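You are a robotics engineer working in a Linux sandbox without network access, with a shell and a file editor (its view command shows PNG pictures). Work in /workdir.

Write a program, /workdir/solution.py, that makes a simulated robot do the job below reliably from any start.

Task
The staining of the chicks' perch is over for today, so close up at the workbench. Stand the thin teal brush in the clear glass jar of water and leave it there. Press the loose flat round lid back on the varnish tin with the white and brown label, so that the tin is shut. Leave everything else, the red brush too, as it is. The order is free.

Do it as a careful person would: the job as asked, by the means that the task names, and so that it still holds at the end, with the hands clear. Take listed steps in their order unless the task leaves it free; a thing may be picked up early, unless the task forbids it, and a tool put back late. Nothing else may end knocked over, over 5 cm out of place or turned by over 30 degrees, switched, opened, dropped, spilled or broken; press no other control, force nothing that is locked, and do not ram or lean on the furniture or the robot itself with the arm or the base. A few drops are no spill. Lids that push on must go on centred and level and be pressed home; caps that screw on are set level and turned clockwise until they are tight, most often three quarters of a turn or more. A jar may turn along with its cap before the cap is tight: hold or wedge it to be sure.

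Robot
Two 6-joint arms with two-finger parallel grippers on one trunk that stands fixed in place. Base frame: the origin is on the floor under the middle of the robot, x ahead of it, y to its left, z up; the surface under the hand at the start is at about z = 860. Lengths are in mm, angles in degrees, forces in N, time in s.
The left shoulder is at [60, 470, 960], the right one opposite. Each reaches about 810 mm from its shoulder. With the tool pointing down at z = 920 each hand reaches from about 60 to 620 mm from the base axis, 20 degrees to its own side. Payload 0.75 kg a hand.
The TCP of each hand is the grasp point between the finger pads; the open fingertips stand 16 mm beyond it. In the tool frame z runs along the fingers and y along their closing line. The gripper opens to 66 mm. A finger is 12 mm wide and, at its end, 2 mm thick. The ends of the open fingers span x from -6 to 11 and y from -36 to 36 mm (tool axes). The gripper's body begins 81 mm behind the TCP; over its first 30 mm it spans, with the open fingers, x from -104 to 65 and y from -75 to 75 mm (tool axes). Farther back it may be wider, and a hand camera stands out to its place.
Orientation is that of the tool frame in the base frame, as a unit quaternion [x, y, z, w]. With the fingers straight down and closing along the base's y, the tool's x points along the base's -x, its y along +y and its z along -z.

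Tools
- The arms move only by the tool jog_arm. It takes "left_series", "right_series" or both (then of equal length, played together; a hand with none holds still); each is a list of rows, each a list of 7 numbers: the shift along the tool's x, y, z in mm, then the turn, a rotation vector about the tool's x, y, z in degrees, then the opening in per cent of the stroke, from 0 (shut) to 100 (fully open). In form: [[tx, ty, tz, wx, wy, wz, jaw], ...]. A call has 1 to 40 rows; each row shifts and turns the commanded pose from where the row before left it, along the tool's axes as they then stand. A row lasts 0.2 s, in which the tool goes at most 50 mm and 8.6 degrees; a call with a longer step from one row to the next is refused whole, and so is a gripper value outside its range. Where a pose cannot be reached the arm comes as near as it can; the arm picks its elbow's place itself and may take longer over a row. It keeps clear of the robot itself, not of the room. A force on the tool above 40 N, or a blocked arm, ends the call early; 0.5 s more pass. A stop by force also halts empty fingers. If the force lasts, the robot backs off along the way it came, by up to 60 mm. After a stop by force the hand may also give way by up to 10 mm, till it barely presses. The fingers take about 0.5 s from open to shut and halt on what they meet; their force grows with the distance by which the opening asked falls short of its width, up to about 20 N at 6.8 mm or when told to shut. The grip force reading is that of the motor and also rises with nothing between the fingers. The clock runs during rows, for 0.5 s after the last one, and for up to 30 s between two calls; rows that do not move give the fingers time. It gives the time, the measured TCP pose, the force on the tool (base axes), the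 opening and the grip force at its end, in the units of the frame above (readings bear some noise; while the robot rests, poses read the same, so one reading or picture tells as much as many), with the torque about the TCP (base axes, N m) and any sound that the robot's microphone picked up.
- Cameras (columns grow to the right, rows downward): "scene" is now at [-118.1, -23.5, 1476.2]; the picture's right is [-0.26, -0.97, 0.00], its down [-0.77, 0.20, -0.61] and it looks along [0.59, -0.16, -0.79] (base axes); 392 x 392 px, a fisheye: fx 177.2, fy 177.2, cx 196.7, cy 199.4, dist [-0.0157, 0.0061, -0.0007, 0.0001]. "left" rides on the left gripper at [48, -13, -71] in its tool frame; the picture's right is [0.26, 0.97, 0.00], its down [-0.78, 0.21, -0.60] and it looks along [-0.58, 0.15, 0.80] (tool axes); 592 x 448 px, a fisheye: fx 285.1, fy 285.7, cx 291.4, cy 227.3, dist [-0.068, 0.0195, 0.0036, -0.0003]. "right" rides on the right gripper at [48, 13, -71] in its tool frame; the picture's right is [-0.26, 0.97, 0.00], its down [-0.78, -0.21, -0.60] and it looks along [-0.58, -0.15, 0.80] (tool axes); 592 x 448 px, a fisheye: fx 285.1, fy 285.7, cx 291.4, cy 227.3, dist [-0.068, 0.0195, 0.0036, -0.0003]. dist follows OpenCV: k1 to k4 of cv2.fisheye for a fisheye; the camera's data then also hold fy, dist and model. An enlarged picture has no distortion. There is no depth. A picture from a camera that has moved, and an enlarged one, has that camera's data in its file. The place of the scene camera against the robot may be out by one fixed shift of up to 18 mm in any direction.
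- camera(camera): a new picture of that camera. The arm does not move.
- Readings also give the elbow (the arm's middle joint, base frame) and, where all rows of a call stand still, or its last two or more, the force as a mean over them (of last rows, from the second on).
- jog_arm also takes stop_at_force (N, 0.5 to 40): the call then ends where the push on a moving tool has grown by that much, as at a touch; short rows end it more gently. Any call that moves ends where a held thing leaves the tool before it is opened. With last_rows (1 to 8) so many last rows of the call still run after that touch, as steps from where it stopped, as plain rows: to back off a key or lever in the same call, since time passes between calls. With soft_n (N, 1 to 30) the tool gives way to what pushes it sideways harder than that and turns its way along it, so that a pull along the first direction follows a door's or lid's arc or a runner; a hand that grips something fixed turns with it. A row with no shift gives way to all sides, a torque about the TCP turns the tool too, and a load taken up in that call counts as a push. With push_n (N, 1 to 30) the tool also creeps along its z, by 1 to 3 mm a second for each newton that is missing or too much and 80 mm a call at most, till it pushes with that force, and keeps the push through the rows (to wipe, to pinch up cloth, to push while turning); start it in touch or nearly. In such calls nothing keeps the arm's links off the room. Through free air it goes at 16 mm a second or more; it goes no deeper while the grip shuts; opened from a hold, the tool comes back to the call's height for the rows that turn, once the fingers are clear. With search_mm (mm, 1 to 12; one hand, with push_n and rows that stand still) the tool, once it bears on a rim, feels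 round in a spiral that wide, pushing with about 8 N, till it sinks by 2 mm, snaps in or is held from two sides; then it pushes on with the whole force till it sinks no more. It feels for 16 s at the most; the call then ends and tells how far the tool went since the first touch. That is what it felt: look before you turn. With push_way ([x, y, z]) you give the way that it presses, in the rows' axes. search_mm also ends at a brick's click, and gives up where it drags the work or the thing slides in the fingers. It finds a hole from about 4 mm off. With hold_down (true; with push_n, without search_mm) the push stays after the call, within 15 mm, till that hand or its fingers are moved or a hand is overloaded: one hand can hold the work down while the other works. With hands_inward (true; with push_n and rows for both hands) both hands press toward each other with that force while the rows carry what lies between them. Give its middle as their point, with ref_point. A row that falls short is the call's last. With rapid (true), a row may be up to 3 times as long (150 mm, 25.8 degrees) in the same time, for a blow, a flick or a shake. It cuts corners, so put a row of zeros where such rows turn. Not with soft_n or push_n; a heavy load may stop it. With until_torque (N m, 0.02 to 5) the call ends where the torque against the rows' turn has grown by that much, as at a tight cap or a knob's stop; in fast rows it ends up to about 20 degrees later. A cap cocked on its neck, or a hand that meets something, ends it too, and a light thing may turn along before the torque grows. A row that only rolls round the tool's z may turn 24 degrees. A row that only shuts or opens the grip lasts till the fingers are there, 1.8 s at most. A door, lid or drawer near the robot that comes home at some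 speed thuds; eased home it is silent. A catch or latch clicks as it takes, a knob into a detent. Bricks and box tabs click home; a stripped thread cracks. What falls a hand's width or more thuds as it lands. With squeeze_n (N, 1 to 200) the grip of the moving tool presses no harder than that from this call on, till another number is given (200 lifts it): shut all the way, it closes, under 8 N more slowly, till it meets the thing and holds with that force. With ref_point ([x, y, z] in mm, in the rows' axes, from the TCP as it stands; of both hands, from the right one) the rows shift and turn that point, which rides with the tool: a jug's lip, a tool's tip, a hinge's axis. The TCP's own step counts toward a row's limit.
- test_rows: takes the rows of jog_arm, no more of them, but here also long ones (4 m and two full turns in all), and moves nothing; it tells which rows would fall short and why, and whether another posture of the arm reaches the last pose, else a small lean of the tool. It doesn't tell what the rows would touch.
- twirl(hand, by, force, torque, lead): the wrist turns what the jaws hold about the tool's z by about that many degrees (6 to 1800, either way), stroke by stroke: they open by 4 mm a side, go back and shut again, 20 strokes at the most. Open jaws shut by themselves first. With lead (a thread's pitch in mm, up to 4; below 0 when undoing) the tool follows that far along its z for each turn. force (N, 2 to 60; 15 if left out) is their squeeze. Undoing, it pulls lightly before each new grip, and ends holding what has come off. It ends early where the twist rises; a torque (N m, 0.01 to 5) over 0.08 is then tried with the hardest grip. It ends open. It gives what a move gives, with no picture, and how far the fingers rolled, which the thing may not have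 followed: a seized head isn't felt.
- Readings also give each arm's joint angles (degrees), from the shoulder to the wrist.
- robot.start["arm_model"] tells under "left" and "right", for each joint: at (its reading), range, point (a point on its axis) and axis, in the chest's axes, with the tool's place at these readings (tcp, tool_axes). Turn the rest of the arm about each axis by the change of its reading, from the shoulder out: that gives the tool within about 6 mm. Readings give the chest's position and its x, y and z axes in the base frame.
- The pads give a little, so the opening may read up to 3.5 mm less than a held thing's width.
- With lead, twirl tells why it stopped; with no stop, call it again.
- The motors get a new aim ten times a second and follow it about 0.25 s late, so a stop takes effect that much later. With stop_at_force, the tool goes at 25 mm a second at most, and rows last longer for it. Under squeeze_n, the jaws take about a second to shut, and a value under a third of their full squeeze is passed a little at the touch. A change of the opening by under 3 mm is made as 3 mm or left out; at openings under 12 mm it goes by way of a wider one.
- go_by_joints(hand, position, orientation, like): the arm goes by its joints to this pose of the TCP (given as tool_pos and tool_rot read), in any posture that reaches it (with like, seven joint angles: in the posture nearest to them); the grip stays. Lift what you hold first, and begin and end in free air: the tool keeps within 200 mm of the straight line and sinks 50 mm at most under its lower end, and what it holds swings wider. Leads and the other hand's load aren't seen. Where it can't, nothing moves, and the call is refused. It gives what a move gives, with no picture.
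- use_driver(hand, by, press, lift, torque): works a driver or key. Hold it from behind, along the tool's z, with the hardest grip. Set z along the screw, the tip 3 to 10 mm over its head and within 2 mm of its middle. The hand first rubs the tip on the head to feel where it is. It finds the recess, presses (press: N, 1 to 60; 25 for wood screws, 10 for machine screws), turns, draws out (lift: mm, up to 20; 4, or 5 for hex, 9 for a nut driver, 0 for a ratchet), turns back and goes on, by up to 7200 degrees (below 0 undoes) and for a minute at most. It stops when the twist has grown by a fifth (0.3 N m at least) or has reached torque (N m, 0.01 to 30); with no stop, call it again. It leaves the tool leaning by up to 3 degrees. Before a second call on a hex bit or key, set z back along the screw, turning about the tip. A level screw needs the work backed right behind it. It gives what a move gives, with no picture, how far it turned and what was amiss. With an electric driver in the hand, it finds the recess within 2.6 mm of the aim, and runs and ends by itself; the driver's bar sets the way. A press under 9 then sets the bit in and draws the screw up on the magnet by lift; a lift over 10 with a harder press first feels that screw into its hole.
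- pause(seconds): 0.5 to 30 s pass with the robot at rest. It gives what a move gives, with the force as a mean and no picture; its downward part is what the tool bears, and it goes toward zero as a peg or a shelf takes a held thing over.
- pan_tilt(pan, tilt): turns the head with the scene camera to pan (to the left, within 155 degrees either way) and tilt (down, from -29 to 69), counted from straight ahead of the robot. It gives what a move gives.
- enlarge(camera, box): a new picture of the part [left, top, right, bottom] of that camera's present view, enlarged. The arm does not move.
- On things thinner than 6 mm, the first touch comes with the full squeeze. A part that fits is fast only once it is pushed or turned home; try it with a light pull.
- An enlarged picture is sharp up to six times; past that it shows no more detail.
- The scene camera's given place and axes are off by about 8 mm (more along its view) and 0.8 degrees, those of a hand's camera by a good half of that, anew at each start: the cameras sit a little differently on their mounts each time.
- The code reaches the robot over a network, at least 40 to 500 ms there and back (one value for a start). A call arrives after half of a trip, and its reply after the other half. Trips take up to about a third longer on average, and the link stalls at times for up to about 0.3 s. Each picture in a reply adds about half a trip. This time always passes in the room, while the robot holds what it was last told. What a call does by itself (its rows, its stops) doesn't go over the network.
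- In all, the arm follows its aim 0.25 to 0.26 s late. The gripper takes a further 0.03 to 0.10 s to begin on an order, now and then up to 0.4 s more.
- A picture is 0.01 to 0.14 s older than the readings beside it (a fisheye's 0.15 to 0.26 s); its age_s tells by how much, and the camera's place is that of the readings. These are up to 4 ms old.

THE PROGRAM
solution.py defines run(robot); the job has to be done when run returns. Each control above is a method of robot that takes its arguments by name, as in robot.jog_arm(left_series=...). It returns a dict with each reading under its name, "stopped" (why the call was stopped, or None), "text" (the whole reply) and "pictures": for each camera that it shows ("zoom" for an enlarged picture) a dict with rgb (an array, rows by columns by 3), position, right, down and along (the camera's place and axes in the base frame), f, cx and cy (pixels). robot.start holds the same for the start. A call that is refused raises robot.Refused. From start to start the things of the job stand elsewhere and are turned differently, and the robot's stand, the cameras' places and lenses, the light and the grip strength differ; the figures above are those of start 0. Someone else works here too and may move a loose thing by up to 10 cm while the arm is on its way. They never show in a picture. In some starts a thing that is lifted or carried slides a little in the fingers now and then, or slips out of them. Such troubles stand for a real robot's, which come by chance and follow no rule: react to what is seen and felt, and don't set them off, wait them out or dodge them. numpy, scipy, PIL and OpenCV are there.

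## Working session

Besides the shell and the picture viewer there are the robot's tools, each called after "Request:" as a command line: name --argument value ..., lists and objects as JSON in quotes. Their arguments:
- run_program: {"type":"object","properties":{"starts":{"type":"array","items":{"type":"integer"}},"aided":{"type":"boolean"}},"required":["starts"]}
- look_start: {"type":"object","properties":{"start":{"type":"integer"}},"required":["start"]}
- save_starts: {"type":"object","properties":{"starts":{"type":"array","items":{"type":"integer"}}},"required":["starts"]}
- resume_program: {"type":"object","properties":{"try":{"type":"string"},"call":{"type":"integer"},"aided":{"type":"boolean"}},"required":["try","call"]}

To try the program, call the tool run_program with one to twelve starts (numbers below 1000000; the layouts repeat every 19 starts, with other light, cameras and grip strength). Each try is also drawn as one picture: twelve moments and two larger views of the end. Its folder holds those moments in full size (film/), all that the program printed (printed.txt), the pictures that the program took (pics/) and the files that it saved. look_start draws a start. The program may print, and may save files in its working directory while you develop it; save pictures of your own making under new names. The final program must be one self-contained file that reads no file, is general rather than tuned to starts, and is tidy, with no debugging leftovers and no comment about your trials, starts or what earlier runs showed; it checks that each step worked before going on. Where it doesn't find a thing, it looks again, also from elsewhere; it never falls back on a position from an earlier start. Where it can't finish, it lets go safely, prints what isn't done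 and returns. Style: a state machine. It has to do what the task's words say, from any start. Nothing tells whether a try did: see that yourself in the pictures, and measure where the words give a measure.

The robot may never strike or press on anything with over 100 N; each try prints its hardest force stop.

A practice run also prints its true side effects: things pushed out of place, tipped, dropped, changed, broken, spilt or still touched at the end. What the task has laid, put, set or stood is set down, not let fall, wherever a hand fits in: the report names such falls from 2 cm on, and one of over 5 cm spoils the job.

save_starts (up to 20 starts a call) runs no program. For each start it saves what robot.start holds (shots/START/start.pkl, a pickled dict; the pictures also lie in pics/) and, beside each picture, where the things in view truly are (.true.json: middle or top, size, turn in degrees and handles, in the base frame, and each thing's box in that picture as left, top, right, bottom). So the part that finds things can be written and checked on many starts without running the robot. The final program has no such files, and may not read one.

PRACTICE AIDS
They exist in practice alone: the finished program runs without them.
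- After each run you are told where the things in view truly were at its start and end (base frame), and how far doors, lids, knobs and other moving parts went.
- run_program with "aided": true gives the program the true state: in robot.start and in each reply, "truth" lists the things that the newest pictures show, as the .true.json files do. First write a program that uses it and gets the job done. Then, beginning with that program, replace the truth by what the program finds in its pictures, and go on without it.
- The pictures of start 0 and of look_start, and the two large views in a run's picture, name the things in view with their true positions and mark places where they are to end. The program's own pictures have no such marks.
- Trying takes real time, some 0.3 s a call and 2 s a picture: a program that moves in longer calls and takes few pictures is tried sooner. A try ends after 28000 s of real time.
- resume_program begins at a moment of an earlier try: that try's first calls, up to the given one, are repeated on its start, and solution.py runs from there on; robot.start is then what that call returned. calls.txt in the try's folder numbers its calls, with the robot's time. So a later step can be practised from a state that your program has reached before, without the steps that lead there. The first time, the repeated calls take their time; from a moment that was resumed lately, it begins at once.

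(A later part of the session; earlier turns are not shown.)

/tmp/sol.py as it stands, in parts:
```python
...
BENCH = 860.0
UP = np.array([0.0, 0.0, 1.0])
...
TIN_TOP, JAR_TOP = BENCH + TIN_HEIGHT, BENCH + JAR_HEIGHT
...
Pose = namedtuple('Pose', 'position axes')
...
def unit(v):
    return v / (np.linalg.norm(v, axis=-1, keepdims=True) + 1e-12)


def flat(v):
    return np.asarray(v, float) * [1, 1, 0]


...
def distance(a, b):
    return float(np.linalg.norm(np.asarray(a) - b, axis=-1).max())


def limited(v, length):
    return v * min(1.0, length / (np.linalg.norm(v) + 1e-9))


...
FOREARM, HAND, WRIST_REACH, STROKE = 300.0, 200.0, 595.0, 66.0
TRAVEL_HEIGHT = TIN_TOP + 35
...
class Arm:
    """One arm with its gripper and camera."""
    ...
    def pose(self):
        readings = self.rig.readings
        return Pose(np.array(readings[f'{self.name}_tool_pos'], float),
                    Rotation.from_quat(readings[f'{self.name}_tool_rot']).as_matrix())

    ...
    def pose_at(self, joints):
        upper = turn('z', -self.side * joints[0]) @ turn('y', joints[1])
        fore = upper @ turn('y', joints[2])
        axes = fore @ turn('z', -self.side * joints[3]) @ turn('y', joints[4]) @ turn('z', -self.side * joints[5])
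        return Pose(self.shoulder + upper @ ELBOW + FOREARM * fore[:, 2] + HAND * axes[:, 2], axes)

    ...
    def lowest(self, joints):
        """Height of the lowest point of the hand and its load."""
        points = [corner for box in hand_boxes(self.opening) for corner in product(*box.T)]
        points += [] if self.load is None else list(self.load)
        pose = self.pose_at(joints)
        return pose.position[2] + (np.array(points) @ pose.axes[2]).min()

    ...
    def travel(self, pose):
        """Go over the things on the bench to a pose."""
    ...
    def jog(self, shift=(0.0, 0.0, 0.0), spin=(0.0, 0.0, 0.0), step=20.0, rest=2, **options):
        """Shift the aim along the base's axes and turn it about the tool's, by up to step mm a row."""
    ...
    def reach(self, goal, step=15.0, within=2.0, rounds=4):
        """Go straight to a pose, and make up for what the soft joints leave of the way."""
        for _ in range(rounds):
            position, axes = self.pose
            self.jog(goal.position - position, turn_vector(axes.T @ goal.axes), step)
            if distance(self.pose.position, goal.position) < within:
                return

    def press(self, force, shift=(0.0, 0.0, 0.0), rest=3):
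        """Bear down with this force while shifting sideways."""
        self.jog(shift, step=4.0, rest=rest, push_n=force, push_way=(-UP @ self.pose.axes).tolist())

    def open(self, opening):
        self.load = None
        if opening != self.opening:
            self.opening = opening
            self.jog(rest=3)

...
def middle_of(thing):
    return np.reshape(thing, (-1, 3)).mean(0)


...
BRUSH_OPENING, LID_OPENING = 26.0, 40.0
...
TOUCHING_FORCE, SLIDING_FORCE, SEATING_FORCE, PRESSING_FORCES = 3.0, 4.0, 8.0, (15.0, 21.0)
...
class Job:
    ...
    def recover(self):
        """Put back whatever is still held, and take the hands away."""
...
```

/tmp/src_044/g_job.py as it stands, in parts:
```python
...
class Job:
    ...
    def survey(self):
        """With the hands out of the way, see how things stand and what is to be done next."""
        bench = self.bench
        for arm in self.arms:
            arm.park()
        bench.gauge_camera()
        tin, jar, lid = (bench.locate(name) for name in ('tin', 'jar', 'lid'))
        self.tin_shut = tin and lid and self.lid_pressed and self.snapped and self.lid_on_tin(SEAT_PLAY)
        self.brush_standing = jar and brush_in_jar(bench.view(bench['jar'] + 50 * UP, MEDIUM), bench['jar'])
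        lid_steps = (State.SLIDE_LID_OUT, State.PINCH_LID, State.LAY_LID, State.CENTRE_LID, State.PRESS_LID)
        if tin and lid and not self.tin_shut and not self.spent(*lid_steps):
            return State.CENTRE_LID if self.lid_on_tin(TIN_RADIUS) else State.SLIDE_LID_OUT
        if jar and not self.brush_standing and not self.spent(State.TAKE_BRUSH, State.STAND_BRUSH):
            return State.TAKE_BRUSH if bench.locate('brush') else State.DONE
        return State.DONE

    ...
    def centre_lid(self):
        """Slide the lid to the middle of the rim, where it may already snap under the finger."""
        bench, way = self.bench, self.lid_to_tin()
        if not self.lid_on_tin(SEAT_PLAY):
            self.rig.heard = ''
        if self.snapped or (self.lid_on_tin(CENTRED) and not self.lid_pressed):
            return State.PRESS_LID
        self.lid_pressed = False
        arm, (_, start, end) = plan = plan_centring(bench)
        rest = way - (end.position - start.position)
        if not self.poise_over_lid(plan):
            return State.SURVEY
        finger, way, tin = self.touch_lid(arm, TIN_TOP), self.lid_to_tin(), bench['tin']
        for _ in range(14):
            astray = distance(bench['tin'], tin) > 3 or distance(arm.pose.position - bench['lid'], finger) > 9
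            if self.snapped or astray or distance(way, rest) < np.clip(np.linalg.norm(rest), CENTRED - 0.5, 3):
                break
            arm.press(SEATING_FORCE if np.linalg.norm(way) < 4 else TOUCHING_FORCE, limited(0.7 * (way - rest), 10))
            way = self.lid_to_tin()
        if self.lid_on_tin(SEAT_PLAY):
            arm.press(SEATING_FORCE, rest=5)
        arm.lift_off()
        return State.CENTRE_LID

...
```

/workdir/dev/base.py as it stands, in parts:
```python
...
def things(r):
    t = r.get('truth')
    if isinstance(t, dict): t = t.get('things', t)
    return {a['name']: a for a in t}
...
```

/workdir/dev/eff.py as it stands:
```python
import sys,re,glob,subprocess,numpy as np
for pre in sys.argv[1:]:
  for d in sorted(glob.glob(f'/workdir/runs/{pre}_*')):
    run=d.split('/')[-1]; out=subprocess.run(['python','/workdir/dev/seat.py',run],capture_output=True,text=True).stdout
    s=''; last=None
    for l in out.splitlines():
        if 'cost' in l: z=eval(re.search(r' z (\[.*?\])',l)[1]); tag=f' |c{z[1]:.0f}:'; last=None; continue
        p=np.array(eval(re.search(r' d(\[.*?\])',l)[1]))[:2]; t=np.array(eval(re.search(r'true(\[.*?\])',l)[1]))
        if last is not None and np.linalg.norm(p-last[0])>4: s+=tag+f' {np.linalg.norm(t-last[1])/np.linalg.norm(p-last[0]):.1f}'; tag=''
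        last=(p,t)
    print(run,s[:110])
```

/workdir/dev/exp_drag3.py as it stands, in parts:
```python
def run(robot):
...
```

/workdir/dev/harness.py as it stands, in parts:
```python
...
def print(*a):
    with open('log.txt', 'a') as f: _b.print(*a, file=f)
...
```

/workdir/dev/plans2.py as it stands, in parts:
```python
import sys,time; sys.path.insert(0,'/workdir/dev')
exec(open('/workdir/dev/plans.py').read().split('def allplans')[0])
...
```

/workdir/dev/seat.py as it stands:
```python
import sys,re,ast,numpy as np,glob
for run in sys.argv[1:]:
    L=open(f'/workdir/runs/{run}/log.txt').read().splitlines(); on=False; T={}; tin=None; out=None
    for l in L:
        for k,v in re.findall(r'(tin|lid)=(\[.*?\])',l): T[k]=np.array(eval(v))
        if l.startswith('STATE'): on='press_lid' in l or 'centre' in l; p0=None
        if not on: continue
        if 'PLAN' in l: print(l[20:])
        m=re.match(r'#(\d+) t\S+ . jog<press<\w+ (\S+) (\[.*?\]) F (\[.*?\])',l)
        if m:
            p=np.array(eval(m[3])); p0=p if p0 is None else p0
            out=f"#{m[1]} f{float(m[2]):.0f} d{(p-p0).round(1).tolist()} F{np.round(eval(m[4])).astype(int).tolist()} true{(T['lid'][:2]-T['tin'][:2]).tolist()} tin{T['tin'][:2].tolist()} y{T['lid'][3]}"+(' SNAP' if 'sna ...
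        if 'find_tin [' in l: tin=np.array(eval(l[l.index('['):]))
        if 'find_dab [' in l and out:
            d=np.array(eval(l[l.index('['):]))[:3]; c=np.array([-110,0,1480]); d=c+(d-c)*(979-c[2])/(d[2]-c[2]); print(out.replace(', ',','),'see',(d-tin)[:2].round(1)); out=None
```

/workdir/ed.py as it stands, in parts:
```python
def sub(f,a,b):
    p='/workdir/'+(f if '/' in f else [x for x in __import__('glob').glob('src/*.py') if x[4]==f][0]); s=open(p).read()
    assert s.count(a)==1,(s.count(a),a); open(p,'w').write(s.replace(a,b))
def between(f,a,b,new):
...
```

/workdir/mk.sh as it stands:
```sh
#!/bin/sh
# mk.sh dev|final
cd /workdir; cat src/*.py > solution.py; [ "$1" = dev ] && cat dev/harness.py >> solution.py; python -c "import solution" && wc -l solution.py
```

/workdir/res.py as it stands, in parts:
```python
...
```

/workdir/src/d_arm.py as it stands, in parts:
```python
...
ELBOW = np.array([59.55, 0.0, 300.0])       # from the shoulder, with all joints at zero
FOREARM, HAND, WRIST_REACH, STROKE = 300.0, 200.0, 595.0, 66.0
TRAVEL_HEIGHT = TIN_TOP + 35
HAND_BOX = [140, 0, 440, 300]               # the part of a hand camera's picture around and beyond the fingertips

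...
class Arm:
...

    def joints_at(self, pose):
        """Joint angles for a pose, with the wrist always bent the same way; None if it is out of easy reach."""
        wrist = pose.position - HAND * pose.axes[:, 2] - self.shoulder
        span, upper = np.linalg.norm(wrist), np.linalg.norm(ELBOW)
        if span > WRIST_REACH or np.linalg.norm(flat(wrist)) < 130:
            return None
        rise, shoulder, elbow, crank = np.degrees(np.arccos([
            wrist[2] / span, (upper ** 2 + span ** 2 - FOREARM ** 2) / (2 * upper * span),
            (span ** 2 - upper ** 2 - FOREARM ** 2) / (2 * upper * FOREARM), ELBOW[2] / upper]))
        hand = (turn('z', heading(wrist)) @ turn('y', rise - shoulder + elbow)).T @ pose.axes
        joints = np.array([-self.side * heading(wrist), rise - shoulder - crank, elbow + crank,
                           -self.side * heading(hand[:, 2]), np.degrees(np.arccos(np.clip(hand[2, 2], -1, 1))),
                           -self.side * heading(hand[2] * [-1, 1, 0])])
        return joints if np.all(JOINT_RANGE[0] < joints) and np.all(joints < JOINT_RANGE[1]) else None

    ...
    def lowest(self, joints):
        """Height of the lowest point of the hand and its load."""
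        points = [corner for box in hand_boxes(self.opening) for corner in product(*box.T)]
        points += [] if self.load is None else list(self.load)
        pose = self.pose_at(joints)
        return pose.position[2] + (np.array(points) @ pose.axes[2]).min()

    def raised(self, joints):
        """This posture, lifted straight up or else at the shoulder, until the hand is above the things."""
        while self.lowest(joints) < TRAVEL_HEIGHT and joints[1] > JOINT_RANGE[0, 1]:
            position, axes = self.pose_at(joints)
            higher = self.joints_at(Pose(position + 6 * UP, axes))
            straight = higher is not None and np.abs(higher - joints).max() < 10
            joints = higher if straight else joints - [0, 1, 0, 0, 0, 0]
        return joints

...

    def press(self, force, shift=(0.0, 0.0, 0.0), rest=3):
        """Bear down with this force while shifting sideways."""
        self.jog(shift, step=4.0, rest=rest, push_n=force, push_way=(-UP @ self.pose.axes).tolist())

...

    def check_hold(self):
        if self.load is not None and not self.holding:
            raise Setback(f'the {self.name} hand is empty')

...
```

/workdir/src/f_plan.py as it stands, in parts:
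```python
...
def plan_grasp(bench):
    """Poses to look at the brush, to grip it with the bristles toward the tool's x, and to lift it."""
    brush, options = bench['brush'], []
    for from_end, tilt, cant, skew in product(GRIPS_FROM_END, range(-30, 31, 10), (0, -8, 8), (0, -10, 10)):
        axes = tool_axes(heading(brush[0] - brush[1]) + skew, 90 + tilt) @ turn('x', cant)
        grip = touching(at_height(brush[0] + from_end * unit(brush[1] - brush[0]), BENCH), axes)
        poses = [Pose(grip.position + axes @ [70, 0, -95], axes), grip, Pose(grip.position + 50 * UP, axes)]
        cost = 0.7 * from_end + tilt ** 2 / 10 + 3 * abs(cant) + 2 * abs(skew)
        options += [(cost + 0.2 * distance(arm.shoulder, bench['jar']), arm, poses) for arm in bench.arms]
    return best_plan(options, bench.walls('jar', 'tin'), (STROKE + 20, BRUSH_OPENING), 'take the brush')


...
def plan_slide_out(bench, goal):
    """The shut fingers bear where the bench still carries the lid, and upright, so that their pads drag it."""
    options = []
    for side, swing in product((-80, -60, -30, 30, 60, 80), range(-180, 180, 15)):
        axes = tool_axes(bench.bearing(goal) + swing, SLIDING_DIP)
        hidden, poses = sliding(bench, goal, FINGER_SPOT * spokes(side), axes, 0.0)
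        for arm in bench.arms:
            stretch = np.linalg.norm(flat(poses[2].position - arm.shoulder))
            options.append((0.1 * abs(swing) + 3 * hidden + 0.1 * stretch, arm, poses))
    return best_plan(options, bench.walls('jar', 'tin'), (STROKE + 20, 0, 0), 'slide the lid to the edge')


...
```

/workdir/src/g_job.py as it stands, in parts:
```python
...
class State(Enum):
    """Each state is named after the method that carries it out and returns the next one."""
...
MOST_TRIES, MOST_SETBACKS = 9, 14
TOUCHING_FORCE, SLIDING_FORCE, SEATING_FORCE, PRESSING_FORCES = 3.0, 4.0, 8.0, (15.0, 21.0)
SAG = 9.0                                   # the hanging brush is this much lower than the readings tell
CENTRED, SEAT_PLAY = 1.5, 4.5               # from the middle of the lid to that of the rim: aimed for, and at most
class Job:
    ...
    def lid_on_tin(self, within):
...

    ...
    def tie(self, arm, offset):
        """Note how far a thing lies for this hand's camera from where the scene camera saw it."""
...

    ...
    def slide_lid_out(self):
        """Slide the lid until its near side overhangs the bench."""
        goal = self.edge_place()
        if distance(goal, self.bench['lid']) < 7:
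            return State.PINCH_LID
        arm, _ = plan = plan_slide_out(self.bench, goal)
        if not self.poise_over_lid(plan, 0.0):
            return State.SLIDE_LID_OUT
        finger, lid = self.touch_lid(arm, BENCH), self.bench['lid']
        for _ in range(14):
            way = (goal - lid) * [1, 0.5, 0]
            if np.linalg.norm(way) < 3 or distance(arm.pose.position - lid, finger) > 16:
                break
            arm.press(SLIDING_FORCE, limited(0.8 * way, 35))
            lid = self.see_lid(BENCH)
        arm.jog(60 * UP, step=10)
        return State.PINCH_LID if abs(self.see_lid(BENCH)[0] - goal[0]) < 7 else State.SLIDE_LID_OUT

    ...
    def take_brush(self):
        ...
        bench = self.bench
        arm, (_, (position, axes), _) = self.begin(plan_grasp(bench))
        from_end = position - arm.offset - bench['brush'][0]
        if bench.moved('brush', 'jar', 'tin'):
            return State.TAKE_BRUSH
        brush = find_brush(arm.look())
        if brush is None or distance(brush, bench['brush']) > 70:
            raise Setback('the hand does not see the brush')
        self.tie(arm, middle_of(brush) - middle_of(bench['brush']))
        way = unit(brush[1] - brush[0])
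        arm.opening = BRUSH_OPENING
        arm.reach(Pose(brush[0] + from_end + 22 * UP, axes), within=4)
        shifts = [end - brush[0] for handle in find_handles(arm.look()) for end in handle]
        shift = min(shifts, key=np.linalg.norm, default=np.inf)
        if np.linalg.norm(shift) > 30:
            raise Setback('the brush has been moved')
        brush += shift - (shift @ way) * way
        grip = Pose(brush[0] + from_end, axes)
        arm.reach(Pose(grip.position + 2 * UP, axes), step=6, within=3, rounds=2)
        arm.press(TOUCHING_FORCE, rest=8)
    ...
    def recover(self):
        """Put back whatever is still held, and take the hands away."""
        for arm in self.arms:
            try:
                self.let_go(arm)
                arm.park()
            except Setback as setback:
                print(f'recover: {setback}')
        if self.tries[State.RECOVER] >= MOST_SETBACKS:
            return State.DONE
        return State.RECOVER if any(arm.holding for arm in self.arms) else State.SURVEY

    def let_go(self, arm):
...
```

```bash
cd /workdir; cp -r src /tmp/src_046; cp /tmp/src_044/f_plan.py /tmp/src_044/g_job.py src/; cat ed.py; cat > /tmp/e1.py <<'E'
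import sys; sys.path.insert(0,'/workdir')
from ed import *
sub('g',"""        self.tin_shut = tin and lid and self.lid_pressed and self.snapped and self.lid_on_tin(SEAT_PLAY)
""","""        self.tin_shut = tin and lid and self.lid_pressed and self.lid_on_tin(SEAT_PLAY if self.snapped else CENTRED)
""")
sub('g',"3.0, 4.0, 8.0, (15.0, 21.0)","3.0, 4.0, 10.0, (15.0, 21.0)")
sub('g',"""        for _ in range(14):
            astray = distance(bench['tin'], tin) > 3 or distance(arm.pose.position - bench['lid'], finger) > 9
""","""        outward = unit(way) @ unit(flat(tin - arm.shoulder)) > 0.3      # then a light finger would skid
        force = SEATING_FORCE if outward else TOUCHING_FORCE
        arm.press(force, rest=5)
        for _ in range(14):
            astray = distance(bench['tin'], tin) > 3 or distance(arm.pose.position - bench['lid'], finger) > 11
""")
sub('g',"""            arm.press(SEATING_FORCE if np.linalg.norm(way) < 4 else TOUCHING_FORCE, limited(0.7 * (way - rest), 10))
""","""            arm.press(SEATING_FORCE if np.linalg.norm(way) < 4 else force, limited(0.7 * (way - rest), 9), step=1.5)
""")
sub('d',"""    def press(self, force, shift=(0.0, 0.0, 0.0), rest=3):""","""    def press(self, force, shift=(0.0, 0.0, 0.0), step=4.0, rest=3):""")
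sub('d',"self.jog(shift, step=4.0, rest=rest,","self.jog(shift, step=step, rest=rest,")
sub('d',"""FOREARM, HAND, WRIST_REACH, STROKE = 300.0, 200.0, 595.0, 66.0
""","""FOREARM, HAND, STROKE = 300.0, 200.0, 66.0
EASY_REACH, WRIST_REACH = 570.0, 595.0      # in a straighter arm the joints' friction reads as a great force
""")
sub('d',"""    def joints_at(self, pose):
        \"\"\"Joint angles for a pose, with the wrist always bent the same way; None if it is out of easy reach.\"\"\"
        wrist = pose.position - HAND * pose.axes[:, 2] - self.shoulder
""","""    def to_wrist(self, pose):
        return pose.position - HAND * pose.axes[:, 2] - self.shoulder

    def stretch(self, pose):
        \"\"\"How far beyond easy reach a pose takes the wrist.\"\"\"
        return max(0.0, np.linalg.norm(self.to_wrist(pose)) - EASY_REACH)

    def joints_at(self, pose):
        \"\"\"Joint angles for a pose, with the wrist always bent the same way; None if it is out of reach.\"\"\"
        wrist = self.to_wrist(pose)
""")
sub('d',"""            position, axes = self.pose_at(joints)
            higher = self.joints_at(Pose(position + 6 * UP, axes))
            straight = higher is not None and np.abs(higher - joints).max() < 10
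""","""            pose = self.pose_at(joints)
            higher = self.joints_at(Pose(pose.position + 6 * UP, pose.axes))
            straight = higher is not None and np.abs(higher - joints).max() < 10 and not self.stretch(pose)
""")
sub('f',"""        options += [(cost + 0.2 * distance(arm.shoulder, bench['jar']), arm, poses) for arm in bench.arms]
""","""        for arm in bench.arms:
            stretch = arm.stretch(Pose(poses[2].position + arm.offset, axes))
            options.append((cost + 0.2 * distance(arm.shoulder, bench['jar']) + 3 * stretch, arm, poses))
""")
sub('g',"""        self.tie(arm, middle_of(brush) - middle_of(bench['brush']))
""","""        self.tie(arm, middle_of(brush) - middle_of(bench['brush']))
        if arm.joints_at(Pose(brush[0] + from_end + 50 * UP, axes)) is None:
            return State.TAKE_BRUSH
""")
sub('g',"""        if self.tries[State.RECOVER] >= MOST_SETBACKS:
            return State.DONE
        return State.RECOVER if any(arm.holding for arm in self.arms) else State.SURVEY
""","""        if any(arm.holding for arm in self.arms):
            return State.RECOVER if self.tries[State.RECOVER] < MOST_SETBACKS + 3 else State.DONE
        return State.SURVEY if self.tries[State.RECOVER] < MOST_SETBACKS else State.DONE
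""")
E
python /tmp/e1.py; sed -n '/after a setback/,$p' src/g_job.py; cat dev/plans2.py
```

```text
def sub(f,a,b):
    p='/workdir/'+(f if '/' in f else [x for x in __import__('glob').glob('src/*.py') if x[4]==f][0]); s=open(p).read()
    assert s.count(a)==1,(s.count(a),a); open(p,'w').write(s.replace(a,b))
def between(f,a,b,new):
    p='/workdir/'+(f if '/' in f else [x for x in __import__('glob').glob('src/*.py') if x[4]==f][0]); s=open(p).read()
    assert s.count(a)==1,(s.count(a),a); i=s.index(a); j=s.index(b,i); open(p,'w').write(s[:i]+new+s[j:])
    # ------------------------------------------------------------ after a setback

    def recover(self):
        """Put back whatever is still held, and take the hands away."""
        for arm in self.arms:
            try:
                self.let_go(arm)
                arm.park()
            except Setback as setback:
                print(f'recover: {setback}')
        if any(arm.holding for arm in self.arms):
            return State.RECOVER if self.tries[State.RECOVER] < MOST_SETBACKS + 3 else State.DONE
        return State.SURVEY if self.tries[State.RECOVER] < MOST_SETBACKS else State.DONE

    def let_go(self, arm):
        if arm.holding and arm.load is not None:
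            over, down, away = self.taken.poses
            arm.travel(over)
            arm.reach(down, step=6, within=4)
            arm.open(BRUSH_OPENING)
            arm.reach(away, step=8, within=10)
        arm.open(BRUSH_OPENING if arm.holding else arm.opening)
        if arm.lowest(arm.joints) < TRAVEL_HEIGHT:
            arm.jog(-40 * arm.pose.axes[:, 2], step=8)


def run(robot):
    Job(robot).run()
import sys,time; sys.path.insert(0,'/workdir/dev')
exec(open('/workdir/dev/plans.py').read().split('def allplans')[0])
for s in range(19):
    b=mk(s); g=b['lid'].copy(); g[0]-=61; o=[]
    p=plan_slide_out(b,g); o.append(p.arm.name[0]+' c%.0f/%.0f'%CR[0]); b.things['lid']=g
    p=plan_pinch(b); p.arm.load=np.array([[0,0,49.5]]); p=plan_laying(b,p.arm); w=unit(flat(p.poses[0].axes[:,2])); o.append(f'way{heading(w):.0f}')
    for left in (29,38,47):
        b.things['lid']=at_height(b['tin'],979)-left*w; t=time.process_time()
        try:
            p=plan_centring(b); P=p.poses[1]; tip=P.position+P.axes@(FINGERTIP+[0,33*np.sign(P.axes[2,1]),0])-b['lid']
            o.append((d(p).replace(', ',',').replace(' dip62','') if left==29 else d(p)[:7])+f' ahead{tip@w:.0f} h{b.hidden(b["lid"],16,P,66):.0f}')
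        except Setback: o.append('FAIL')
    print(s,*o,f'{time.process_time()-t:.1f}s',sep=' | ')
```

```bash
cd /workdir; cat > /tmp/e2.py <<'E'
import sys; sys.path.insert(0,'/workdir')
from ed import *
between('g',"    def recover(self):","\n\ndef run(robot)",'''    def recover(self):
        """Put back whatever is still held, or failing that set it down, and take the hands away."""
        for arm, step in product(self.arms, (self.put_back, self.put_back, Arm.set_down, Arm.withdraw, Arm.park)):
            try:
                step(arm)
            except Setback as setback:
                print(f'recover: {setback}')
        return State.SURVEY if self.tries[State.RECOVER] < MOST_SETBACKS else State.DONE

    def put_back(self, arm):
        if arm.holding and arm.load is not None:
            over, down, away = self.taken.poses
            arm.travel(over)
            arm.reach(down, step=6, within=4)
            arm.open(BRUSH_OPENING)
            arm.reach(away, step=8, within=10)
''')
sub('d','''    def check_hold(self):''','''    def set_down(self):
        """Lower what is held until it bears on something."""
        height = np.inf
        while self.holding and BENCH < self.pose.position[2] < height - 5:
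            height = self.pose.position[2]
            self.press(TOUCHING_FORCE, rest=12)

    def withdraw(self):
        """Let go, and draw the fingers back if they are down among the things."""
        self.open(STROKE / 2 if self.holding else self.opening)
        if self.lowest(self.joints) < TRAVEL_HEIGHT:
            self.jog(-40 * self.pose.axes[:, 2], step=8)

    def check_hold(self):''')
L="TOUCHING_FORCE, SLIDING_FORCE, SEATING_FORCE, PRESSING_FORCES = 3.0, 4.0, 10.0, (15.0, 21.0)\n"
sub('g',L,'')
sub('d',"TRAVEL_HEIGHT = TIN_TOP + 35\n","TRAVEL_HEIGHT = TIN_TOP + 35\n"+L)
E
python /tmp/e2.py; ./mk.sh dev
```

```text
1410 solution.py
```

Request:
run_program --starts '[122,131,117,20,24,43,141,160,134,153]' --aided true

```text
start 122: the program ran to its end; ended at 229 s after 212 calls; force stops 0; side effects: none; picture: runs/051_start122/film.png
truly, at the start (base frame, mm): teal brush middle [344.0, 323.0, 865.0], turned -15.0 degrees; water jar middle [399.0, 130.0, 915.0], turned -8.0 degrees; wood varnish tin middle [443.0, -14.0, 918.0], turned -177.0 degrees; open stain tin middle [550.0, -340.0, 918.0], turned -90.0 degrees; lid middle [290.0, -40.0, 862.0], turned -90.0 degrees
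truly, at the end (base frame, mm): teal brush middle [413.0, 107.0, 962.0], turned 100.0 degrees; water jar middle [399.0, 130.0, 915.0], turned -8.0 degrees; wood varnish tin middle [444.0, -14.0, 918.0], turned -177.0 degrees; short perch rail middle [535.0, 460.0, 879.0], turned -89.0 degrees; open stain tin middle [550.0, -340.0, 918.0], turned -90.0 degrees; middle bench drawer middle [416.0, 370.0, 730.0], slid to 0.0 (shut 0.0, open 330.0)
truly, parts that move: middle bench drawer slides from 0 (shut) to 330 (open) mm: 0 at the start, 0 to 0 on the way, 0 at the end; right bench drawer slides from 0 (shut) to 330 (open) mm: 0 at the start, 0 to 0 on the way, 0 at the end

start 131: the program ran to its end; ended at 265 s after 272 calls; force stops 0; side effects: none; picture: runs/051_start131/film.png
truly, at the start (base frame, mm): teal brush middle [255.0, -20.0, 865.0], turned 79.0 degrees; water jar middle [410.0, 114.0, 915.0], turned -167.0 degrees; wood varnish tin middle [517.0, -257.0, 918.0], turned -22.0 degrees; lid middle [290.0, -190.0, 862.0], turned -90.0 degrees; stain cup middle [560.0, -120.0, 896.0], turned -90.0 degrees; short perch rail middle [535.0, 310.0, 879.0], turned -89.0 degrees; right bench drawer middle [416.0, -240.0, 730.0], slid to 0.0 (shut 0.0, open 330.0)
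truly, at the end (base frame, mm): teal brush middle [412.0, 141.0, 963.0], turned -111.0 degrees; water jar middle [410.0, 114.0, 915.0], turned -167.0 degrees; wood varnish tin middle [518.0, -257.0, 918.0], turned -22.0 degrees; lid middle [518.0, -257.0, 979.0], turned -67.0 degrees; open stain tin middle [550.0, -490.0, 918.0], turned -90.0 degrees; short perch rail middle [535.0, 310.0, 879.0], turned -89.0 degrees
truly, parts that move: right bench drawer slides from 0 (shut) to 330 (open) mm: 0 at the start, 0 to 0 on the way, 0 at the end; middle bench drawer slides from 0 (shut) to 330 (open) mm: 0 at the start, 0 to 0 on the way, 0 at the end

start 117: the program ran to its end; ended at 202 s after 178 calls; force stops 0; side effects: none; picture: runs/051_start117/film.png
truly, at the start (base frame, mm): teal brush middle [276.0, 167.0, 865.0], turned 94.0 degrees; water jar middle [414.0, 99.0, 915.0], turned -38.0 degrees; wood varnish tin middle [424.0, -155.0, 918.0], turned 174.0 degrees; lid middle [290.0, -90.0, 862.0], turned -90.0 degrees; stain cup middle [560.0, -20.0, 896.0], turned -90.0 degrees
truly, at the end (base frame, mm): teal brush middle [408.0, 74.0, 961.0], turned 74.0 degrees; water jar middle [414.0, 99.0, 915.0], turned -38.0 degrees; wood varnish tin middle [425.0, -155.0, 918.0], turned 174.0 degrees; open stain tin middle [550.0, -390.0, 918.0], turned -90.0 degrees; short perch rail middle [535.0, 410.0, 879.0], turned -89.0 degrees; lid middle [425.0, -155.0, 979.0], turned -66.0 degrees
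truly, parts that move: right bench drawer slides from 0 (shut) to 330 (open) mm: 0 at the start, 0 to 0 on the way, 0 at the end; middle bench drawer slides from 0 (shut) to 330 (open) mm: 0 at the start, 0 to 0 on the way, 0 at the end

start 20: the program ran to its end; ended at 283 s after 202 calls; force stops 0; side effects: none; picture: runs/051_start20/film.png
truly, at the start (base frame, mm): teal brush middle [270.0, 246.0, 865.0], turned -134.0 degrees; water jar middle [423.0, 247.0, 915.0], turned 178.0 degrees; wood varnish tin middle [409.0, 37.0, 918.0], turned 165.0 degrees; open stain tin middle [550.0, -340.0, 918.0], turned -90.0 degrees; lid middle [290.0, -40.0, 862.0], turned -90.0 degrees; stain cup middle [560.0, 30.0, 896.0], turned -90.0 degrees; short perch rail middle [535.0, 460.0, 879.0], turned -89.0 degrees
truly, at the end (base frame, mm): teal brush middle [441.0, 238.0, 955.0], turned 143.0 degrees; water jar middle [423.0, 247.0, 915.0], turned 178.0 degrees; wood varnish tin middle [411.0, 37.0, 918.0], turned 165.0 degrees; short perch rail middle [535.0, 460.0, 879.0], turned -89.0 degrees; open stain tin middle [550.0, -340.0, 918.0], turned -90.0 degrees; middle bench drawer middle [416.0, 370.0, 730.0], slid to 0.0 (shut 0.0, open 330.0)
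truly, parts that move: middle bench drawer slides from 0 (shut) to 330 (open) mm: 0 at the start, 0 to 0 on the way, 0 at the end; right bench drawer slides from 0 (shut) to 330 (open) mm: 0 at the start, 0 to 0 on the way, 0 at the end

start 24: the program ran to its end; ended at 202 s after 179 calls; force stops 0; side effects: none; picture: runs/051_start24/film.png
truly, at the start (base frame, mm): teal brush middle [265.0, 128.0, 865.0], turned -112.0 degrees; water jar middle [410.0, 153.0, 915.0], turned 66.0 degrees; wood varnish tin middle [492.0, -177.0, 918.0], turned -78.0 degrees; lid middle [290.0, -90.0, 862.0], turned -90.0 degrees; open stain tin middle [550.0, -390.0, 918.0], turned -90.0 degrees; stain cup middle [560.0, -20.0, 896.0], turned -90.0 degrees; right bench drawer middle [416.0, -140.0, 730.0], slid to 0.0 (shut 0.0, open 330.0)
truly, at the end (base frame, mm): teal brush middle [429.0, 135.0, 961.0], turned 116.0 degrees; water jar middle [410.0, 153.0, 915.0], turned 66.0 degrees; wood varnish tin middle [493.0, -177.0, 918.0], turned -78.0 degrees; open stain tin middle [550.0, -390.0, 918.0], turned -90.0 degrees; short perch rail middle [535.0, 410.0, 879.0], turned -89.0 degrees; lid middle [493.0, -177.0, 979.0], turned -69.0 degrees
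truly, parts that move: right bench drawer slides from 0 (shut) to 330 (open) mm: 0 at the start, 0 to 0 on the way, 0 at the end; middle bench drawer slides from 0 (shut) to 330 (open) mm: 0 at the start, 0 to 0 on the way, 0 at the end

start 43: the program ran to its end; ended at 205 s after 192 calls; force stops 0; side effects: none; picture: runs/051_start43/film.png
truly, at the start (base frame, mm): teal brush middle [265.0, 128.0, 865.0], turned -112.0 degrees; water jar middle [410.0, 153.0, 915.0], turned 66.0 degrees; wood varnish tin middle [492.0, -177.0, 918.0], turned -78.0 degrees; lid middle [290.0, -90.0, 862.0], turned -90.0 degrees; stain cup middle [560.0, -20.0, 896.0], turned -90.0 degrees; open stain tin middle [550.0, -390.0, 918.0], turned -90.0 degrees; right bench drawer middle [416.0, -140.0, 730.0], slid to 0.0 (shut 0.0, open 330.0)
truly, at the end (base frame, mm): teal brush middle [431.0, 136.0, 962.0], turned 118.0 degrees; water jar middle [410.0, 153.0, 915.0], turned 66.0 degrees; wood varnish tin middle [493.0, -177.0, 918.0], turned -78.0 degrees; open stain tin middle [550.0, -390.0, 918.0], turned -90.0 degrees; short perch rail middle [535.0, 410.0, 879.0], turned -89.0 degrees; lid middle [493.0, -177.0, 979.0], turned -68.0 degrees
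truly, parts that move: right bench drawer slides from 0 (shut) to 330 (open) mm: 0 at the start, 0 to 0 on the way, 0 at the end; middle bench drawer slides from 0 (shut) to 330 (open) mm: 0 at the start, 0 to 0 on the way, 0 at the end

start 141: the program ran to its end; ended at 231 s after 184 calls; force stops 0; side effects: none; picture: runs/051_start141/film.png
truly, at the start (base frame, mm): teal brush middle [344.0, 323.0, 865.0], turned -15.0 degrees; water jar middle [399.0, 130.0, 915.0], turned -8.0 degrees; wood varnish tin middle [443.0, -14.0, 918.0], turned -177.0 degrees; lid middle [290.0, -40.0, 862.0], turned -90.0 degrees; open stain tin middle [550.0, -340.0, 918.0], turned -90.0 degrees; stain cup middle [560.0, 30.0, 896.0], turned -90.0 degrees
truly, at the end (base frame, mm): teal brush middle [400.0, 112.0, 952.0], turned 79.0 degrees; water jar middle [399.0, 130.0, 915.0], turned -8.0 degrees; wood varnish tin middle [444.0, -14.0, 918.0], turned -177.0 degrees; short perch rail middle [535.0, 460.0, 879.0], turned -89.0 degrees; open stain tin middle [550.0, -340.0, 918.0], turned -90.0 degrees; middle bench drawer middle [416.0, 370.0, 730.0], slid to 0.0 (shut 0.0, open 330.0)
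truly, parts that move: middle bench drawer slides from 0 (shut) to 330 (open) mm: 0 at the start, 0 to 0 on the way, 0 at the end; right bench drawer slides from 0 (shut) to 330 (open) mm: 0 at the start, 0 to 0 on the way, 0 at the end

start 160: the program ran to its end; ended at 233 s after 179 calls; force stops 0; side effects: none; picture: runs/051_start160/film.png
truly, at the start (base frame, mm): teal brush middle [344.0, 323.0, 865.0], turned -15.0 degrees; water jar middle [399.0, 130.0, 915.0], turned -8.0 degrees; wood varnish tin middle [443.0, -14.0, 918.0], turned -177.0 degrees; lid middle [290.0, -40.0, 862.0], turned -90.0 degrees; stain cup middle [560.0, 30.0, 896.0], turned -90.0 degrees; right bench drawer middle [416.0, -90.0, 730.0], slid to 0.0 (shut 0.0, open 330.0); open stain tin middle [550.0, -340.0, 918.0], turned -90.0 degrees
truly, at the end (base frame, mm): teal brush middle [403.0, 112.0, 952.0], turned 85.0 degrees; water jar middle [399.0, 130.0, 915.0], turned -8.0 degrees; wood varnish tin middle [443.0, -14.0, 918.0], turned -177.0 degrees; short perch rail middle [535.0, 460.0, 879.0], turned -89.0 degrees; open stain tin middle [550.0, -340.0, 918.0], turned -90.0 degrees; middle bench drawer middle [416.0, 370.0, 730.0], slid to 0.0 (shut 0.0, open 330.0)
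truly, parts that move: right bench drawer slides from 0 (shut) to 330 (open) mm: 0 at the start, 0 to 0 on the way, 0 at the end; middle bench drawer slides from 0 (shut) to 330 (open) mm: 0 at the start, 0 to 0 on the way, 0 at the end

start 134: the program ran to its end; ended at 494 s after 424 calls; force stops 1, the hardest at 40 N; side effects: none; picture: runs/051_start134/film.png
truly, at the start (base frame, mm): teal brush middle [270.0, 246.0, 865.0], turned -134.0 degrees; water jar middle [423.0, 247.0, 915.0], turned 178.0 degrees; wood varnish tin middle [409.0, 37.0, 918.0], turned 165.0 degrees; open stain tin middle [550.0, -340.0, 918.0], turned -90.0 degrees; lid middle [290.0, -40.0, 862.0], turned -90.0 degrees; stain cup middle [560.0, 30.0, 896.0], turned -90.0 degrees; short perch rail middle [535.0, 460.0, 879.0], turned -89.0 degrees
truly, at the end (base frame, mm): teal brush middle [309.0, 211.0, 865.0], turned -121.0 degrees; water jar middle [423.0, 247.0, 915.0], turned 178.0 degrees; wood varnish tin middle [410.0, 37.0, 918.0], turned 165.0 degrees; short perch rail middle [535.0, 460.0, 879.0], turned -89.0 degrees; open stain tin middle [550.0, -340.0, 918.0], turned -90.0 degrees; middle bench drawer middle [416.0, 370.0, 730.0], slid to 0.0 (shut 0.0, open 330.0)
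truly, parts that move: middle bench drawer slides from 0 (shut) to 330 (open) mm: 0 at the start, 0 to 0 on the way, 0 at the end; right bench drawer slides from 0 (shut) to 330 (open) mm: 0 at the start, 0 to 0 on the way, 0 at the end

start 153: the program ran to its end; ended at 242 s after 240 calls; force stops 1, the hardest at 40 N; side effects: none; picture: runs/051_start153/film.png
truly, at the start (base frame, mm): teal brush middle [270.0, 246.0, 865.0], turned -134.0 degrees; water jar middle [423.0, 247.0, 915.0], turned 178.0 degrees; wood varnish tin middle [409.0, 37.0, 918.0], turned 165.0 degrees; open stain tin middle [550.0, -340.0, 918.0], turned -90.0 degrees; lid middle [290.0, -40.0, 862.0], turned -90.0 degrees; stain cup middle [560.0, 30.0, 896.0], turned -90.0 degrees; short perch rail middle [535.0, 460.0, 879.0], turned -89.0 degrees
truly, at the end (base frame, mm): teal brush middle [426.0, 244.0, 964.0], turned 91.0 degrees; water jar middle [423.0, 247.0, 915.0], turned 178.0 degrees; wood varnish tin middle [410.0, 37.0, 918.0], turned 165.0 degrees; short perch rail middle [535.0, 460.0, 879.0], turned -89.0 degrees; open stain tin middle [550.0, -340.0, 918.0], turned -90.0 degrees; middle bench drawer middle [416.0, 370.0, 730.0], slid to 0.0 (shut 0.0, open 330.0)
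truly, parts that move: middle bench drawer slides from 0 (shut) to 330 (open) mm: 0 at the start, 0 to 0 on the way, 0 at the end; right bench drawer slides from 0 (shut) to 330 (open) mm: 0 at the start, 0 to 0 on the way, 0 at the end
```

```bash
cd /workdir; python res.py 051 | cut -c1-260; python dev/eff.py 051; grep -B3 "stopped (" runs/051_start134/log.txt runs/051_start153/log.txt -h | cut -c1-200
```

```text
051_start20 | L1 | Done | END {survey: 3, centre_lid: 2, stand_brush: 2} {br: [441, 238, 955, 143, 79, 864], tin: [411, 37, 918, 165, 0], lid: [411, 37, 979, -133, 0, 978]}
051_start24 | L5 | Done | END {survey: 3, centre_lid: 2} {br: [429, 135, 961, 116, 75, 864], tin: [493, -177, 918, -78, 0], lid: [493, -177, 979, -69, 0, 978]}
051_start43 | L5 | Done | END {survey: 3, centre_lid: 2} {br: [431, 136, 962, 118, 75, 864], tin: [493, -177, 918, -78, 0], lid: [493, -177, 979, -68, 0, 978]}
051_start117 | L3 | Done | END {survey: 3, centre_lid: 2} {br: [408, 74, 961, 74, 74, 864], tin: [425, -155, 918, 174, 0], lid: [425, -155, 979, -66, 0, 978]}
051_start122 | L8 | take_brush: the brush has been moved | Done | END {survey: 4, centre_lid: 2, take_brush: 2} {br: [413, 107, 962, 100, 76, 864], tin: [444, -14, 918, -177, 0], lid: [444, -14, 979, -49, 0, 978]}
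051_start131 | L17 | take_brush: the brush has been moved | stand_brush: go_by_joints was stopped: the held thing left the tool | Done | END {survey: 5, centre_lid: 3, take_brush: 3, recover: 2, stand_brush: 2} {br: [412, 141, 963, -111, 79, 864], tin: [518, -
051_start134 | L1 | centre_lid: jog_arm was stopped: the force on the tool passed its limit at 40 N  | stand_brush: there is no room or reach to stand the brush in the jar x4 | stand_brush: tried too often | Not done: the teal brush does not stand in the jar. 
051_start141 | L8 | Done | END {survey: 3, centre_lid: 2} {br: [400, 112, 952, 79, 59, 864], tin: [444, -14, 918, -177, 0], lid: [444, -14, 979, -48, 0, 978]}
051_start153 | L1 | centre_lid: jog_arm was stopped: the force on the tool passed its limit at 40 N  | take_brush: the brush has been moved | Done | END {survey: 5, centre_lid: 3, recover: 2, take_brush: 2} {br: [426, 244, 964, 91, 90, 865], tin: [410, 37, 918
051_start160 | L8 | Done | END {survey: 3, centre_lid: 2} {br: [403, 112, 952, 85, 59, 864], tin: [443, -14, 918, -177, 0], lid: [443, -14, 979, -51, 0, 978]}
051_start117  |c0: 1.2 0.9 1.0
051_start122  |c7: 1.0 1.1 1.0 0.9
051_start131  |c0: 1.0 |c0: 0.9 1.0 1.0 1.0
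051_start134  |c0: 1.0 1.1 1.1
051_start141  |c7: 0.9 1.1 0.9
051_start153  |c0: 1.2 1.0 1.1
051_start160  |c7: 1.1 1.0 1.1 0.8
051_start20  |c-7: 1.1 1.1 1.0 0.7
051_start24  |c0: 1.1 1.1 0.9 1.1
051_start43  |c0: 1.1 1.0 1.0 1.0
```

```bash
cd /workdir; python dev/seat.py 051_start134 051_start153 051_start20 051_start141 051_start131 | cut -c1-135; grep -h "passed its limit" runs/051_start134/log.txt runs/051_start153/log.txt | cut -c1-220
```

```text
 left cost/room [145.4, 1000.0] z [-3.0, 0.0, -57.2] q [57.4, 16.2, 69.9, -1.6, 80.1, 18.1] off [9.5, -37.3, 0.0]
#102 f3 d[0.0,0.0,0.0] F[5,-6,6] true[-22,13] tin[409,37] y-120 see [-22.6  12.3]
#106 f10 d[4.7,-4.8,0.4] F[-2,-2,26] true[-18,8] tin[409,37] y-120 see [-17.5   7.3]
#108 f10 d[8.9,-8.1,0.2] F[-19,21,20] true[-14,4] tin[409,37] y-121 see [-13.5   3.9]
#110 f10 d[13.9,-12.8,1.4] F[6,-7,5] true[-8,-1] tin[409,37] y-121 see [-8.  -0.2]
 left cost/room [177.7, 1000.0] z [-3.0, 0.0, -57.2] q [53.9, 17.3, 69.4, -0.9, 76.2, 14.6] off [29.7, -25.3, 0.0]
#131 f3 d[0.0,0.0,0.0] F[15,-23,12] true[-8,0] tin[409,37] y-121 see [-8.7 -1.3]
#135 f10 d[1.9,-0.8,0.3] F[8,-15,23] true[-6,-2] tin[409,37] y-121 see [-6.4 -2.6]
#137 f10 d[3.3,-1.4,0.4] F[-16,17,6] true[-5,-3] tin[409,37] y-121 see [-5.2 -3.3]
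#139 f10 d[4.0,-1.3,0.3] F[-16,13,9] true[-4,-3] tin[409,37] y-121 see [-4.3 -3.4]
#141 f10 d[5.1,-1.2,0.5] F[-15,9,11] true[-4,-3] tin[410,37] y-121 see [-3.5 -3.5]
#143 f10 d[5.9,-1.0,0.4] F[-19,15,8] true[-3,-3] tin[410,37] y-121 see [-2.5 -3.4]
#145 f10 d[8.6,1.3,0.6] F[-16,11,12] true[-1,-1] tin[410,37] y-122 SNAP see [-0.2 -1. ]
#147 f10 d[8.9,2.2,1.0] F[-8,1,15] true[0,0] tin[410,37] y-122 see [ 0.8 -0.1]
 left cost/room [457.0, 87.5] z [-15.8, 0.0, -55.1] q [51.3, 6.0, 92.2, 0.9, 50.7, -1.7] off [29.5, -23.6, 0.0]
 left cost/room [144.4, 1000.0] z [-3.0, 0.0, -57.2] q [57.5, 12.5, 76.5, -1.9, 73.9, 16.3] off [-6.9, -23.3, 0.0]
#100 f3 d[0.0,0.0,0.0] F[14,-19,12] true[-23,17] tin[409,37] y-128 see [-22.8  16.6]
#104 f10 d[4.3,-4.8,0.4] F[-5,4,21] true[-18,11] tin[409,37] y-128 see [-18.   10.5]
#106 f10 d[7.9,-8.4,0.3] F[-18,20,20] true[-15,7] tin[409,37] y-128 see [-14.7   7.2]
#108 f10 d[14.1,-13.7,1.6] F[12,-16,8] true[-8,1] tin[409,37] y-129 see [-9.1  1.8]
 left cost/room [173.1, 1000.0] z [-3.0, 0.0, -57.2] q [53.9, 13.3, 76.7, -0.9, 69.4, 12.6] off [13.3, -8.9, 0.0]
#129 f3 d[0.0,0.0,0.0] F[15,-21,13] true[-9,1] tin[409,37] y-129 see [-9.2  1.8]
#133 f10 d[3.0,-2.1,0.1] F[2,-6,22] true[-6,-1] tin[409,37] y-129 see [-6.8 -0.7]
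#135 f10 d[5.5,-3.1,0.1] F[2,-8,29] true[-5,-3] tin[410,37] y-129 see [-4.6 -2. ]
#137 f10 d[6.8,-3.7,0.1] F[4,-14,35] true[-4,-2] tin[410,36] y-129 see [-3.7 -3.1]
#139 f10 d[7.3,-4.0,0.1] F[1,-11,29] true[-3,-3] tin[410,36] y-130 see [-2.9 -3.3]
#141 f10 d[8.1,-3.8,0.1] F[-2,-8,27] true[-2,-3] tin[410,36] y-130 see [-2.3 -3.2]
#143 f10 d[8.5,-3.5,0.2] F[0,-13,24] true[-2,-4] tin[410,37] y-130 see [-1.7 -3.2]
#145 f10 d[8.8,-3.1,0.1] F[-2,-9,21] true[-2,-3] tin[410,37] y-130 see [-1.5 -2.4]
#147 f10 d[9.8,-1.1,0.5] F[-15,8,8] true[-1,-1] tin[410,37] y-130 SNAP see [-0.6 -1.3]
#149 f10 d[10.2,0.3,1.0] F[-16,9,7] true[0,0] tin[410,37] y-130 see [0.5 0. ]
 left cost/room [480.1, 84.3] z [-15.8, 0.0, -55.1] q [51.6, 3.5, 97.9, 0.7, 43.7, -1.2] off [12.2, -7.0, 0.0]
 left cost/room [153.6, 1000.0] z [-3.0, -7.0, -56.8] q [55.3, 10.5, 80.1, 4.1, 69.5, 28.3] off [-16.4, -33.2, 0.0]
#102 f3 d[0.0,0.0,0.0] F[14,-17,12] true[-23,17] tin[409,37] y-131 see [-20.9  14.8]
#106 f10 d[4.8,-5.5,0.3] F[-2,2,23] true[-18,11] tin[409,37] y-131 see [-18.2  10.3]
#108 f10 d[8.9,-9.6,-0.1] F[-17,17,20] true[-14,6] tin[409,37] y-131 see [-14.2   5.9]
#110 f10 d[16.0,-15.7,0.0] F[-20,20,22] true[-7,0] tin[409,37] y-131 see [-7.3  0.2]
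#112 f10 d[19.4,-17.9,0.1] F[-15,12,24] true[-5,-2] tin[410,37] y-132 see [-4.4 -1.8]
#114 f10 d[21.0,-18.4,0.0] F[-14,10,26] true[-3,-2] tin[410,36] y-132 see [-3.1 -2.6]
#116 f10 d[22.3,-18.9,0.0] F[-9,2,29] true[-2,-2] tin[410,36] y-132 see [-2.3 -2.7]
#118 f10 d[23.1,-18.9,-0.1] F[-7,-1,27] true[-2,-2] tin[410,36] y-132 see [-1.7 -2.9]
#120 f10 d[23.7,-18.5,0.0] F[-2,-8,28] true[-1,-2] tin[410,36] y-132 see [-1.2 -2.7]
#122 f10 d[24.2,-18.2,0.0] F[0,-10,29] true[-1,-3] tin[410,37] y-132 see [-0.8 -2.7]
#124 f10 d[25.2,-15.9,0.4] F[-2,-11,26] true[0,-1] tin[410,37] y-133 SNAP see [ 0.6 -0.2]
#126 f10 d[25.4,-15.5,0.5] F[4,-17,31] true[1,0] tin[410,37] y-133 see [0.7 0.1]
 left cost/room [479.6, 85.7] z [-15.8, 0.0, -55.1] q [52.2, 4.1, 97.1, -1.0, 44.0, 1.6] off [4.3, -17.4, 0.0]
 right cost/room [162.4, 1000.0] z [-3.0, 7.0, -56.8] q [55.4, 11.2, 80.9, -2.7, 61.4, 73.5] off [-0.8, 3.7, -0.0]
#93 f3 d[0.0,0.0,0.0] F[-2,-2,1] true[-24,-17] tin[443,-14] y-50 see [-25.4 -14.8]
#97 f10 d[5.5,5.1,-0.4] F[2,4,24] true[-19,-12] tin[443,-14] y-49 see [-19.1 -11.2]
#99 f10 d[11.4,10.6,-0.4] F[-3,-2,26] true[-13,-6] tin[443,-14] y-49 see [-13.2  -5.5]
#101 f10 d[18.4,15.9,-0.3] F[0,2,32] true[-7,-1] tin[443,-14] y-49 see [-7.2 -0.2]
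#103 f10 d[21.4,17.8,-0.3] F[-10,-7,25] true[-4,1] tin[443,-14] y-48 see [-4.6  1.7]
#105 f10 d[22.7,18.5,-0.4] F[5,13,35] true[-3,2] tin[443,-14] y-48 see [-3.7  2.1]
#107 f10 d[24.0,18.8,-0.1] F[4,10,30] true[-3,2] tin[444,-14] y-48 see [-2.9  2.1]
#109 f10 d[24.9,18.6,-0.2] F[-2,8,26] true[-2,2] tin[444,-14] y-48 see [-2.1  2.5]
#111 f10 d[26.4,17.7,0.3] F[6,14,32] true[-1,1] tin[444,-14] y-48 SNAP see [0.4 0.7]
#113 f10 d[27.1,17.1,0.5] F[-13,-2,18] true[0,0] tin[444,-14] y-48 see [0.8 0. ]
 right cost/room [511.7, 92.3] z [-15.8, 0.0, -55.1] q [50.7, 6.4, 97.9, -1.3, 35.5, 2.0] off [1.4, 14.1, 0.0]
 right cost/room [369.7, 1000.0] z [-3.0, 0.0, -57.2] q [33.1, 17.5, 65.3, -3.4, 93.6, 100.9] off [-2.6, -9.6, -0.0]
#107 f3 d[0.0,0.0,0.0] F[-6,-2,0] true[-37,-8] tin[517,-257] y-68 see [-36.8  -6.9]
#111 f10 d[3.2,0.7,-0.7] F[-20,-7,17] true[-34,-7] tin[517,-257] y-67 see [-34.   -5.9]
#113 f10 d[9.1,2.3,-0.6] F[-20,-6,18] true[-28,-5] tin[517,-257] y-67 see [-28.1  -4.8]
 right cost/room [130.5, 1000.0] z [-3.0, 0.0, -57.2] q [32.0, 14.4, 70.4, -3.3, 88.3, 68.7] off [10.0, -7.0, -0.0]
#133 f3 d[0.0,0.0,0.0] F[2,2,3] true[-27,-5] tin[517,-257] y-67 see [-27.4  -4.2]
#137 f10 d[5.5,1.8,-0.4] F[-13,-5,17] true[-22,-3] tin[517,-257] y-67 see [-22.3  -2.5]
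#139 f10 d[13.5,3.8,-0.2] F[-20,-7,18] true[-14,-1] tin[517,-257] y-67 see [-13.6   0. ]
#141 f10 d[22.4,5.3,-0.5] F[-24,-8,17] true[-5,1] tin[517,-257] y-67 see [-6.1  1.6]
#143 f10 d[27.4,4.5,0.1] F[-18,-6,20] true[0,0] tin[517,-257] y-67 SNAP see [-0.2  0.2]
#145 f10 d[27.5,4.5,0.2] F[-13,-4,22] true[0,0] tin[518,-257] y-67 see [ 0.4 -0.1]
 right cost/room [428.9, 293.7] z [-15.8, 0.0, -55.1] q [24.8, -1.8, 99.2, 0.9, 56.2, -1.9] off [9.0, -6.4, 0.0]
#110 t119.2 l jog<press<centre_lid 10.0 [402.0, 39.0, 998.0] F [5.8, -7.2, 5.1] w 0.0 lid=[401, 36, 979, -121, 0, 977] stopped in row 7 (left hand): the force on the tool passed its limit at 40 N (the readings are from a
centre_lid: jog_arm was stopped: stopped in row 7 (left hand): the force on the tool passed its limit at 40 N (the readings are from after the stop); the commanded pose is now the measured one
#108 t111.3 l jog<press<centre_lid 10.0 [402.3, 40.3, 998.4] F [11.5, -15.6, 8.2] w 0.0 lid=[401, 38, 979, -129, 0, 977] stopped in row 6 (left hand): the force on the tool passed its limit at 40 N (the readings are from
centre_lid: jog_arm was stopped: stopped in row 6 (left hand): the force on the tool passed its limit at 40 N (the readings are from after the stop); the commanded pose is now the measured one
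```

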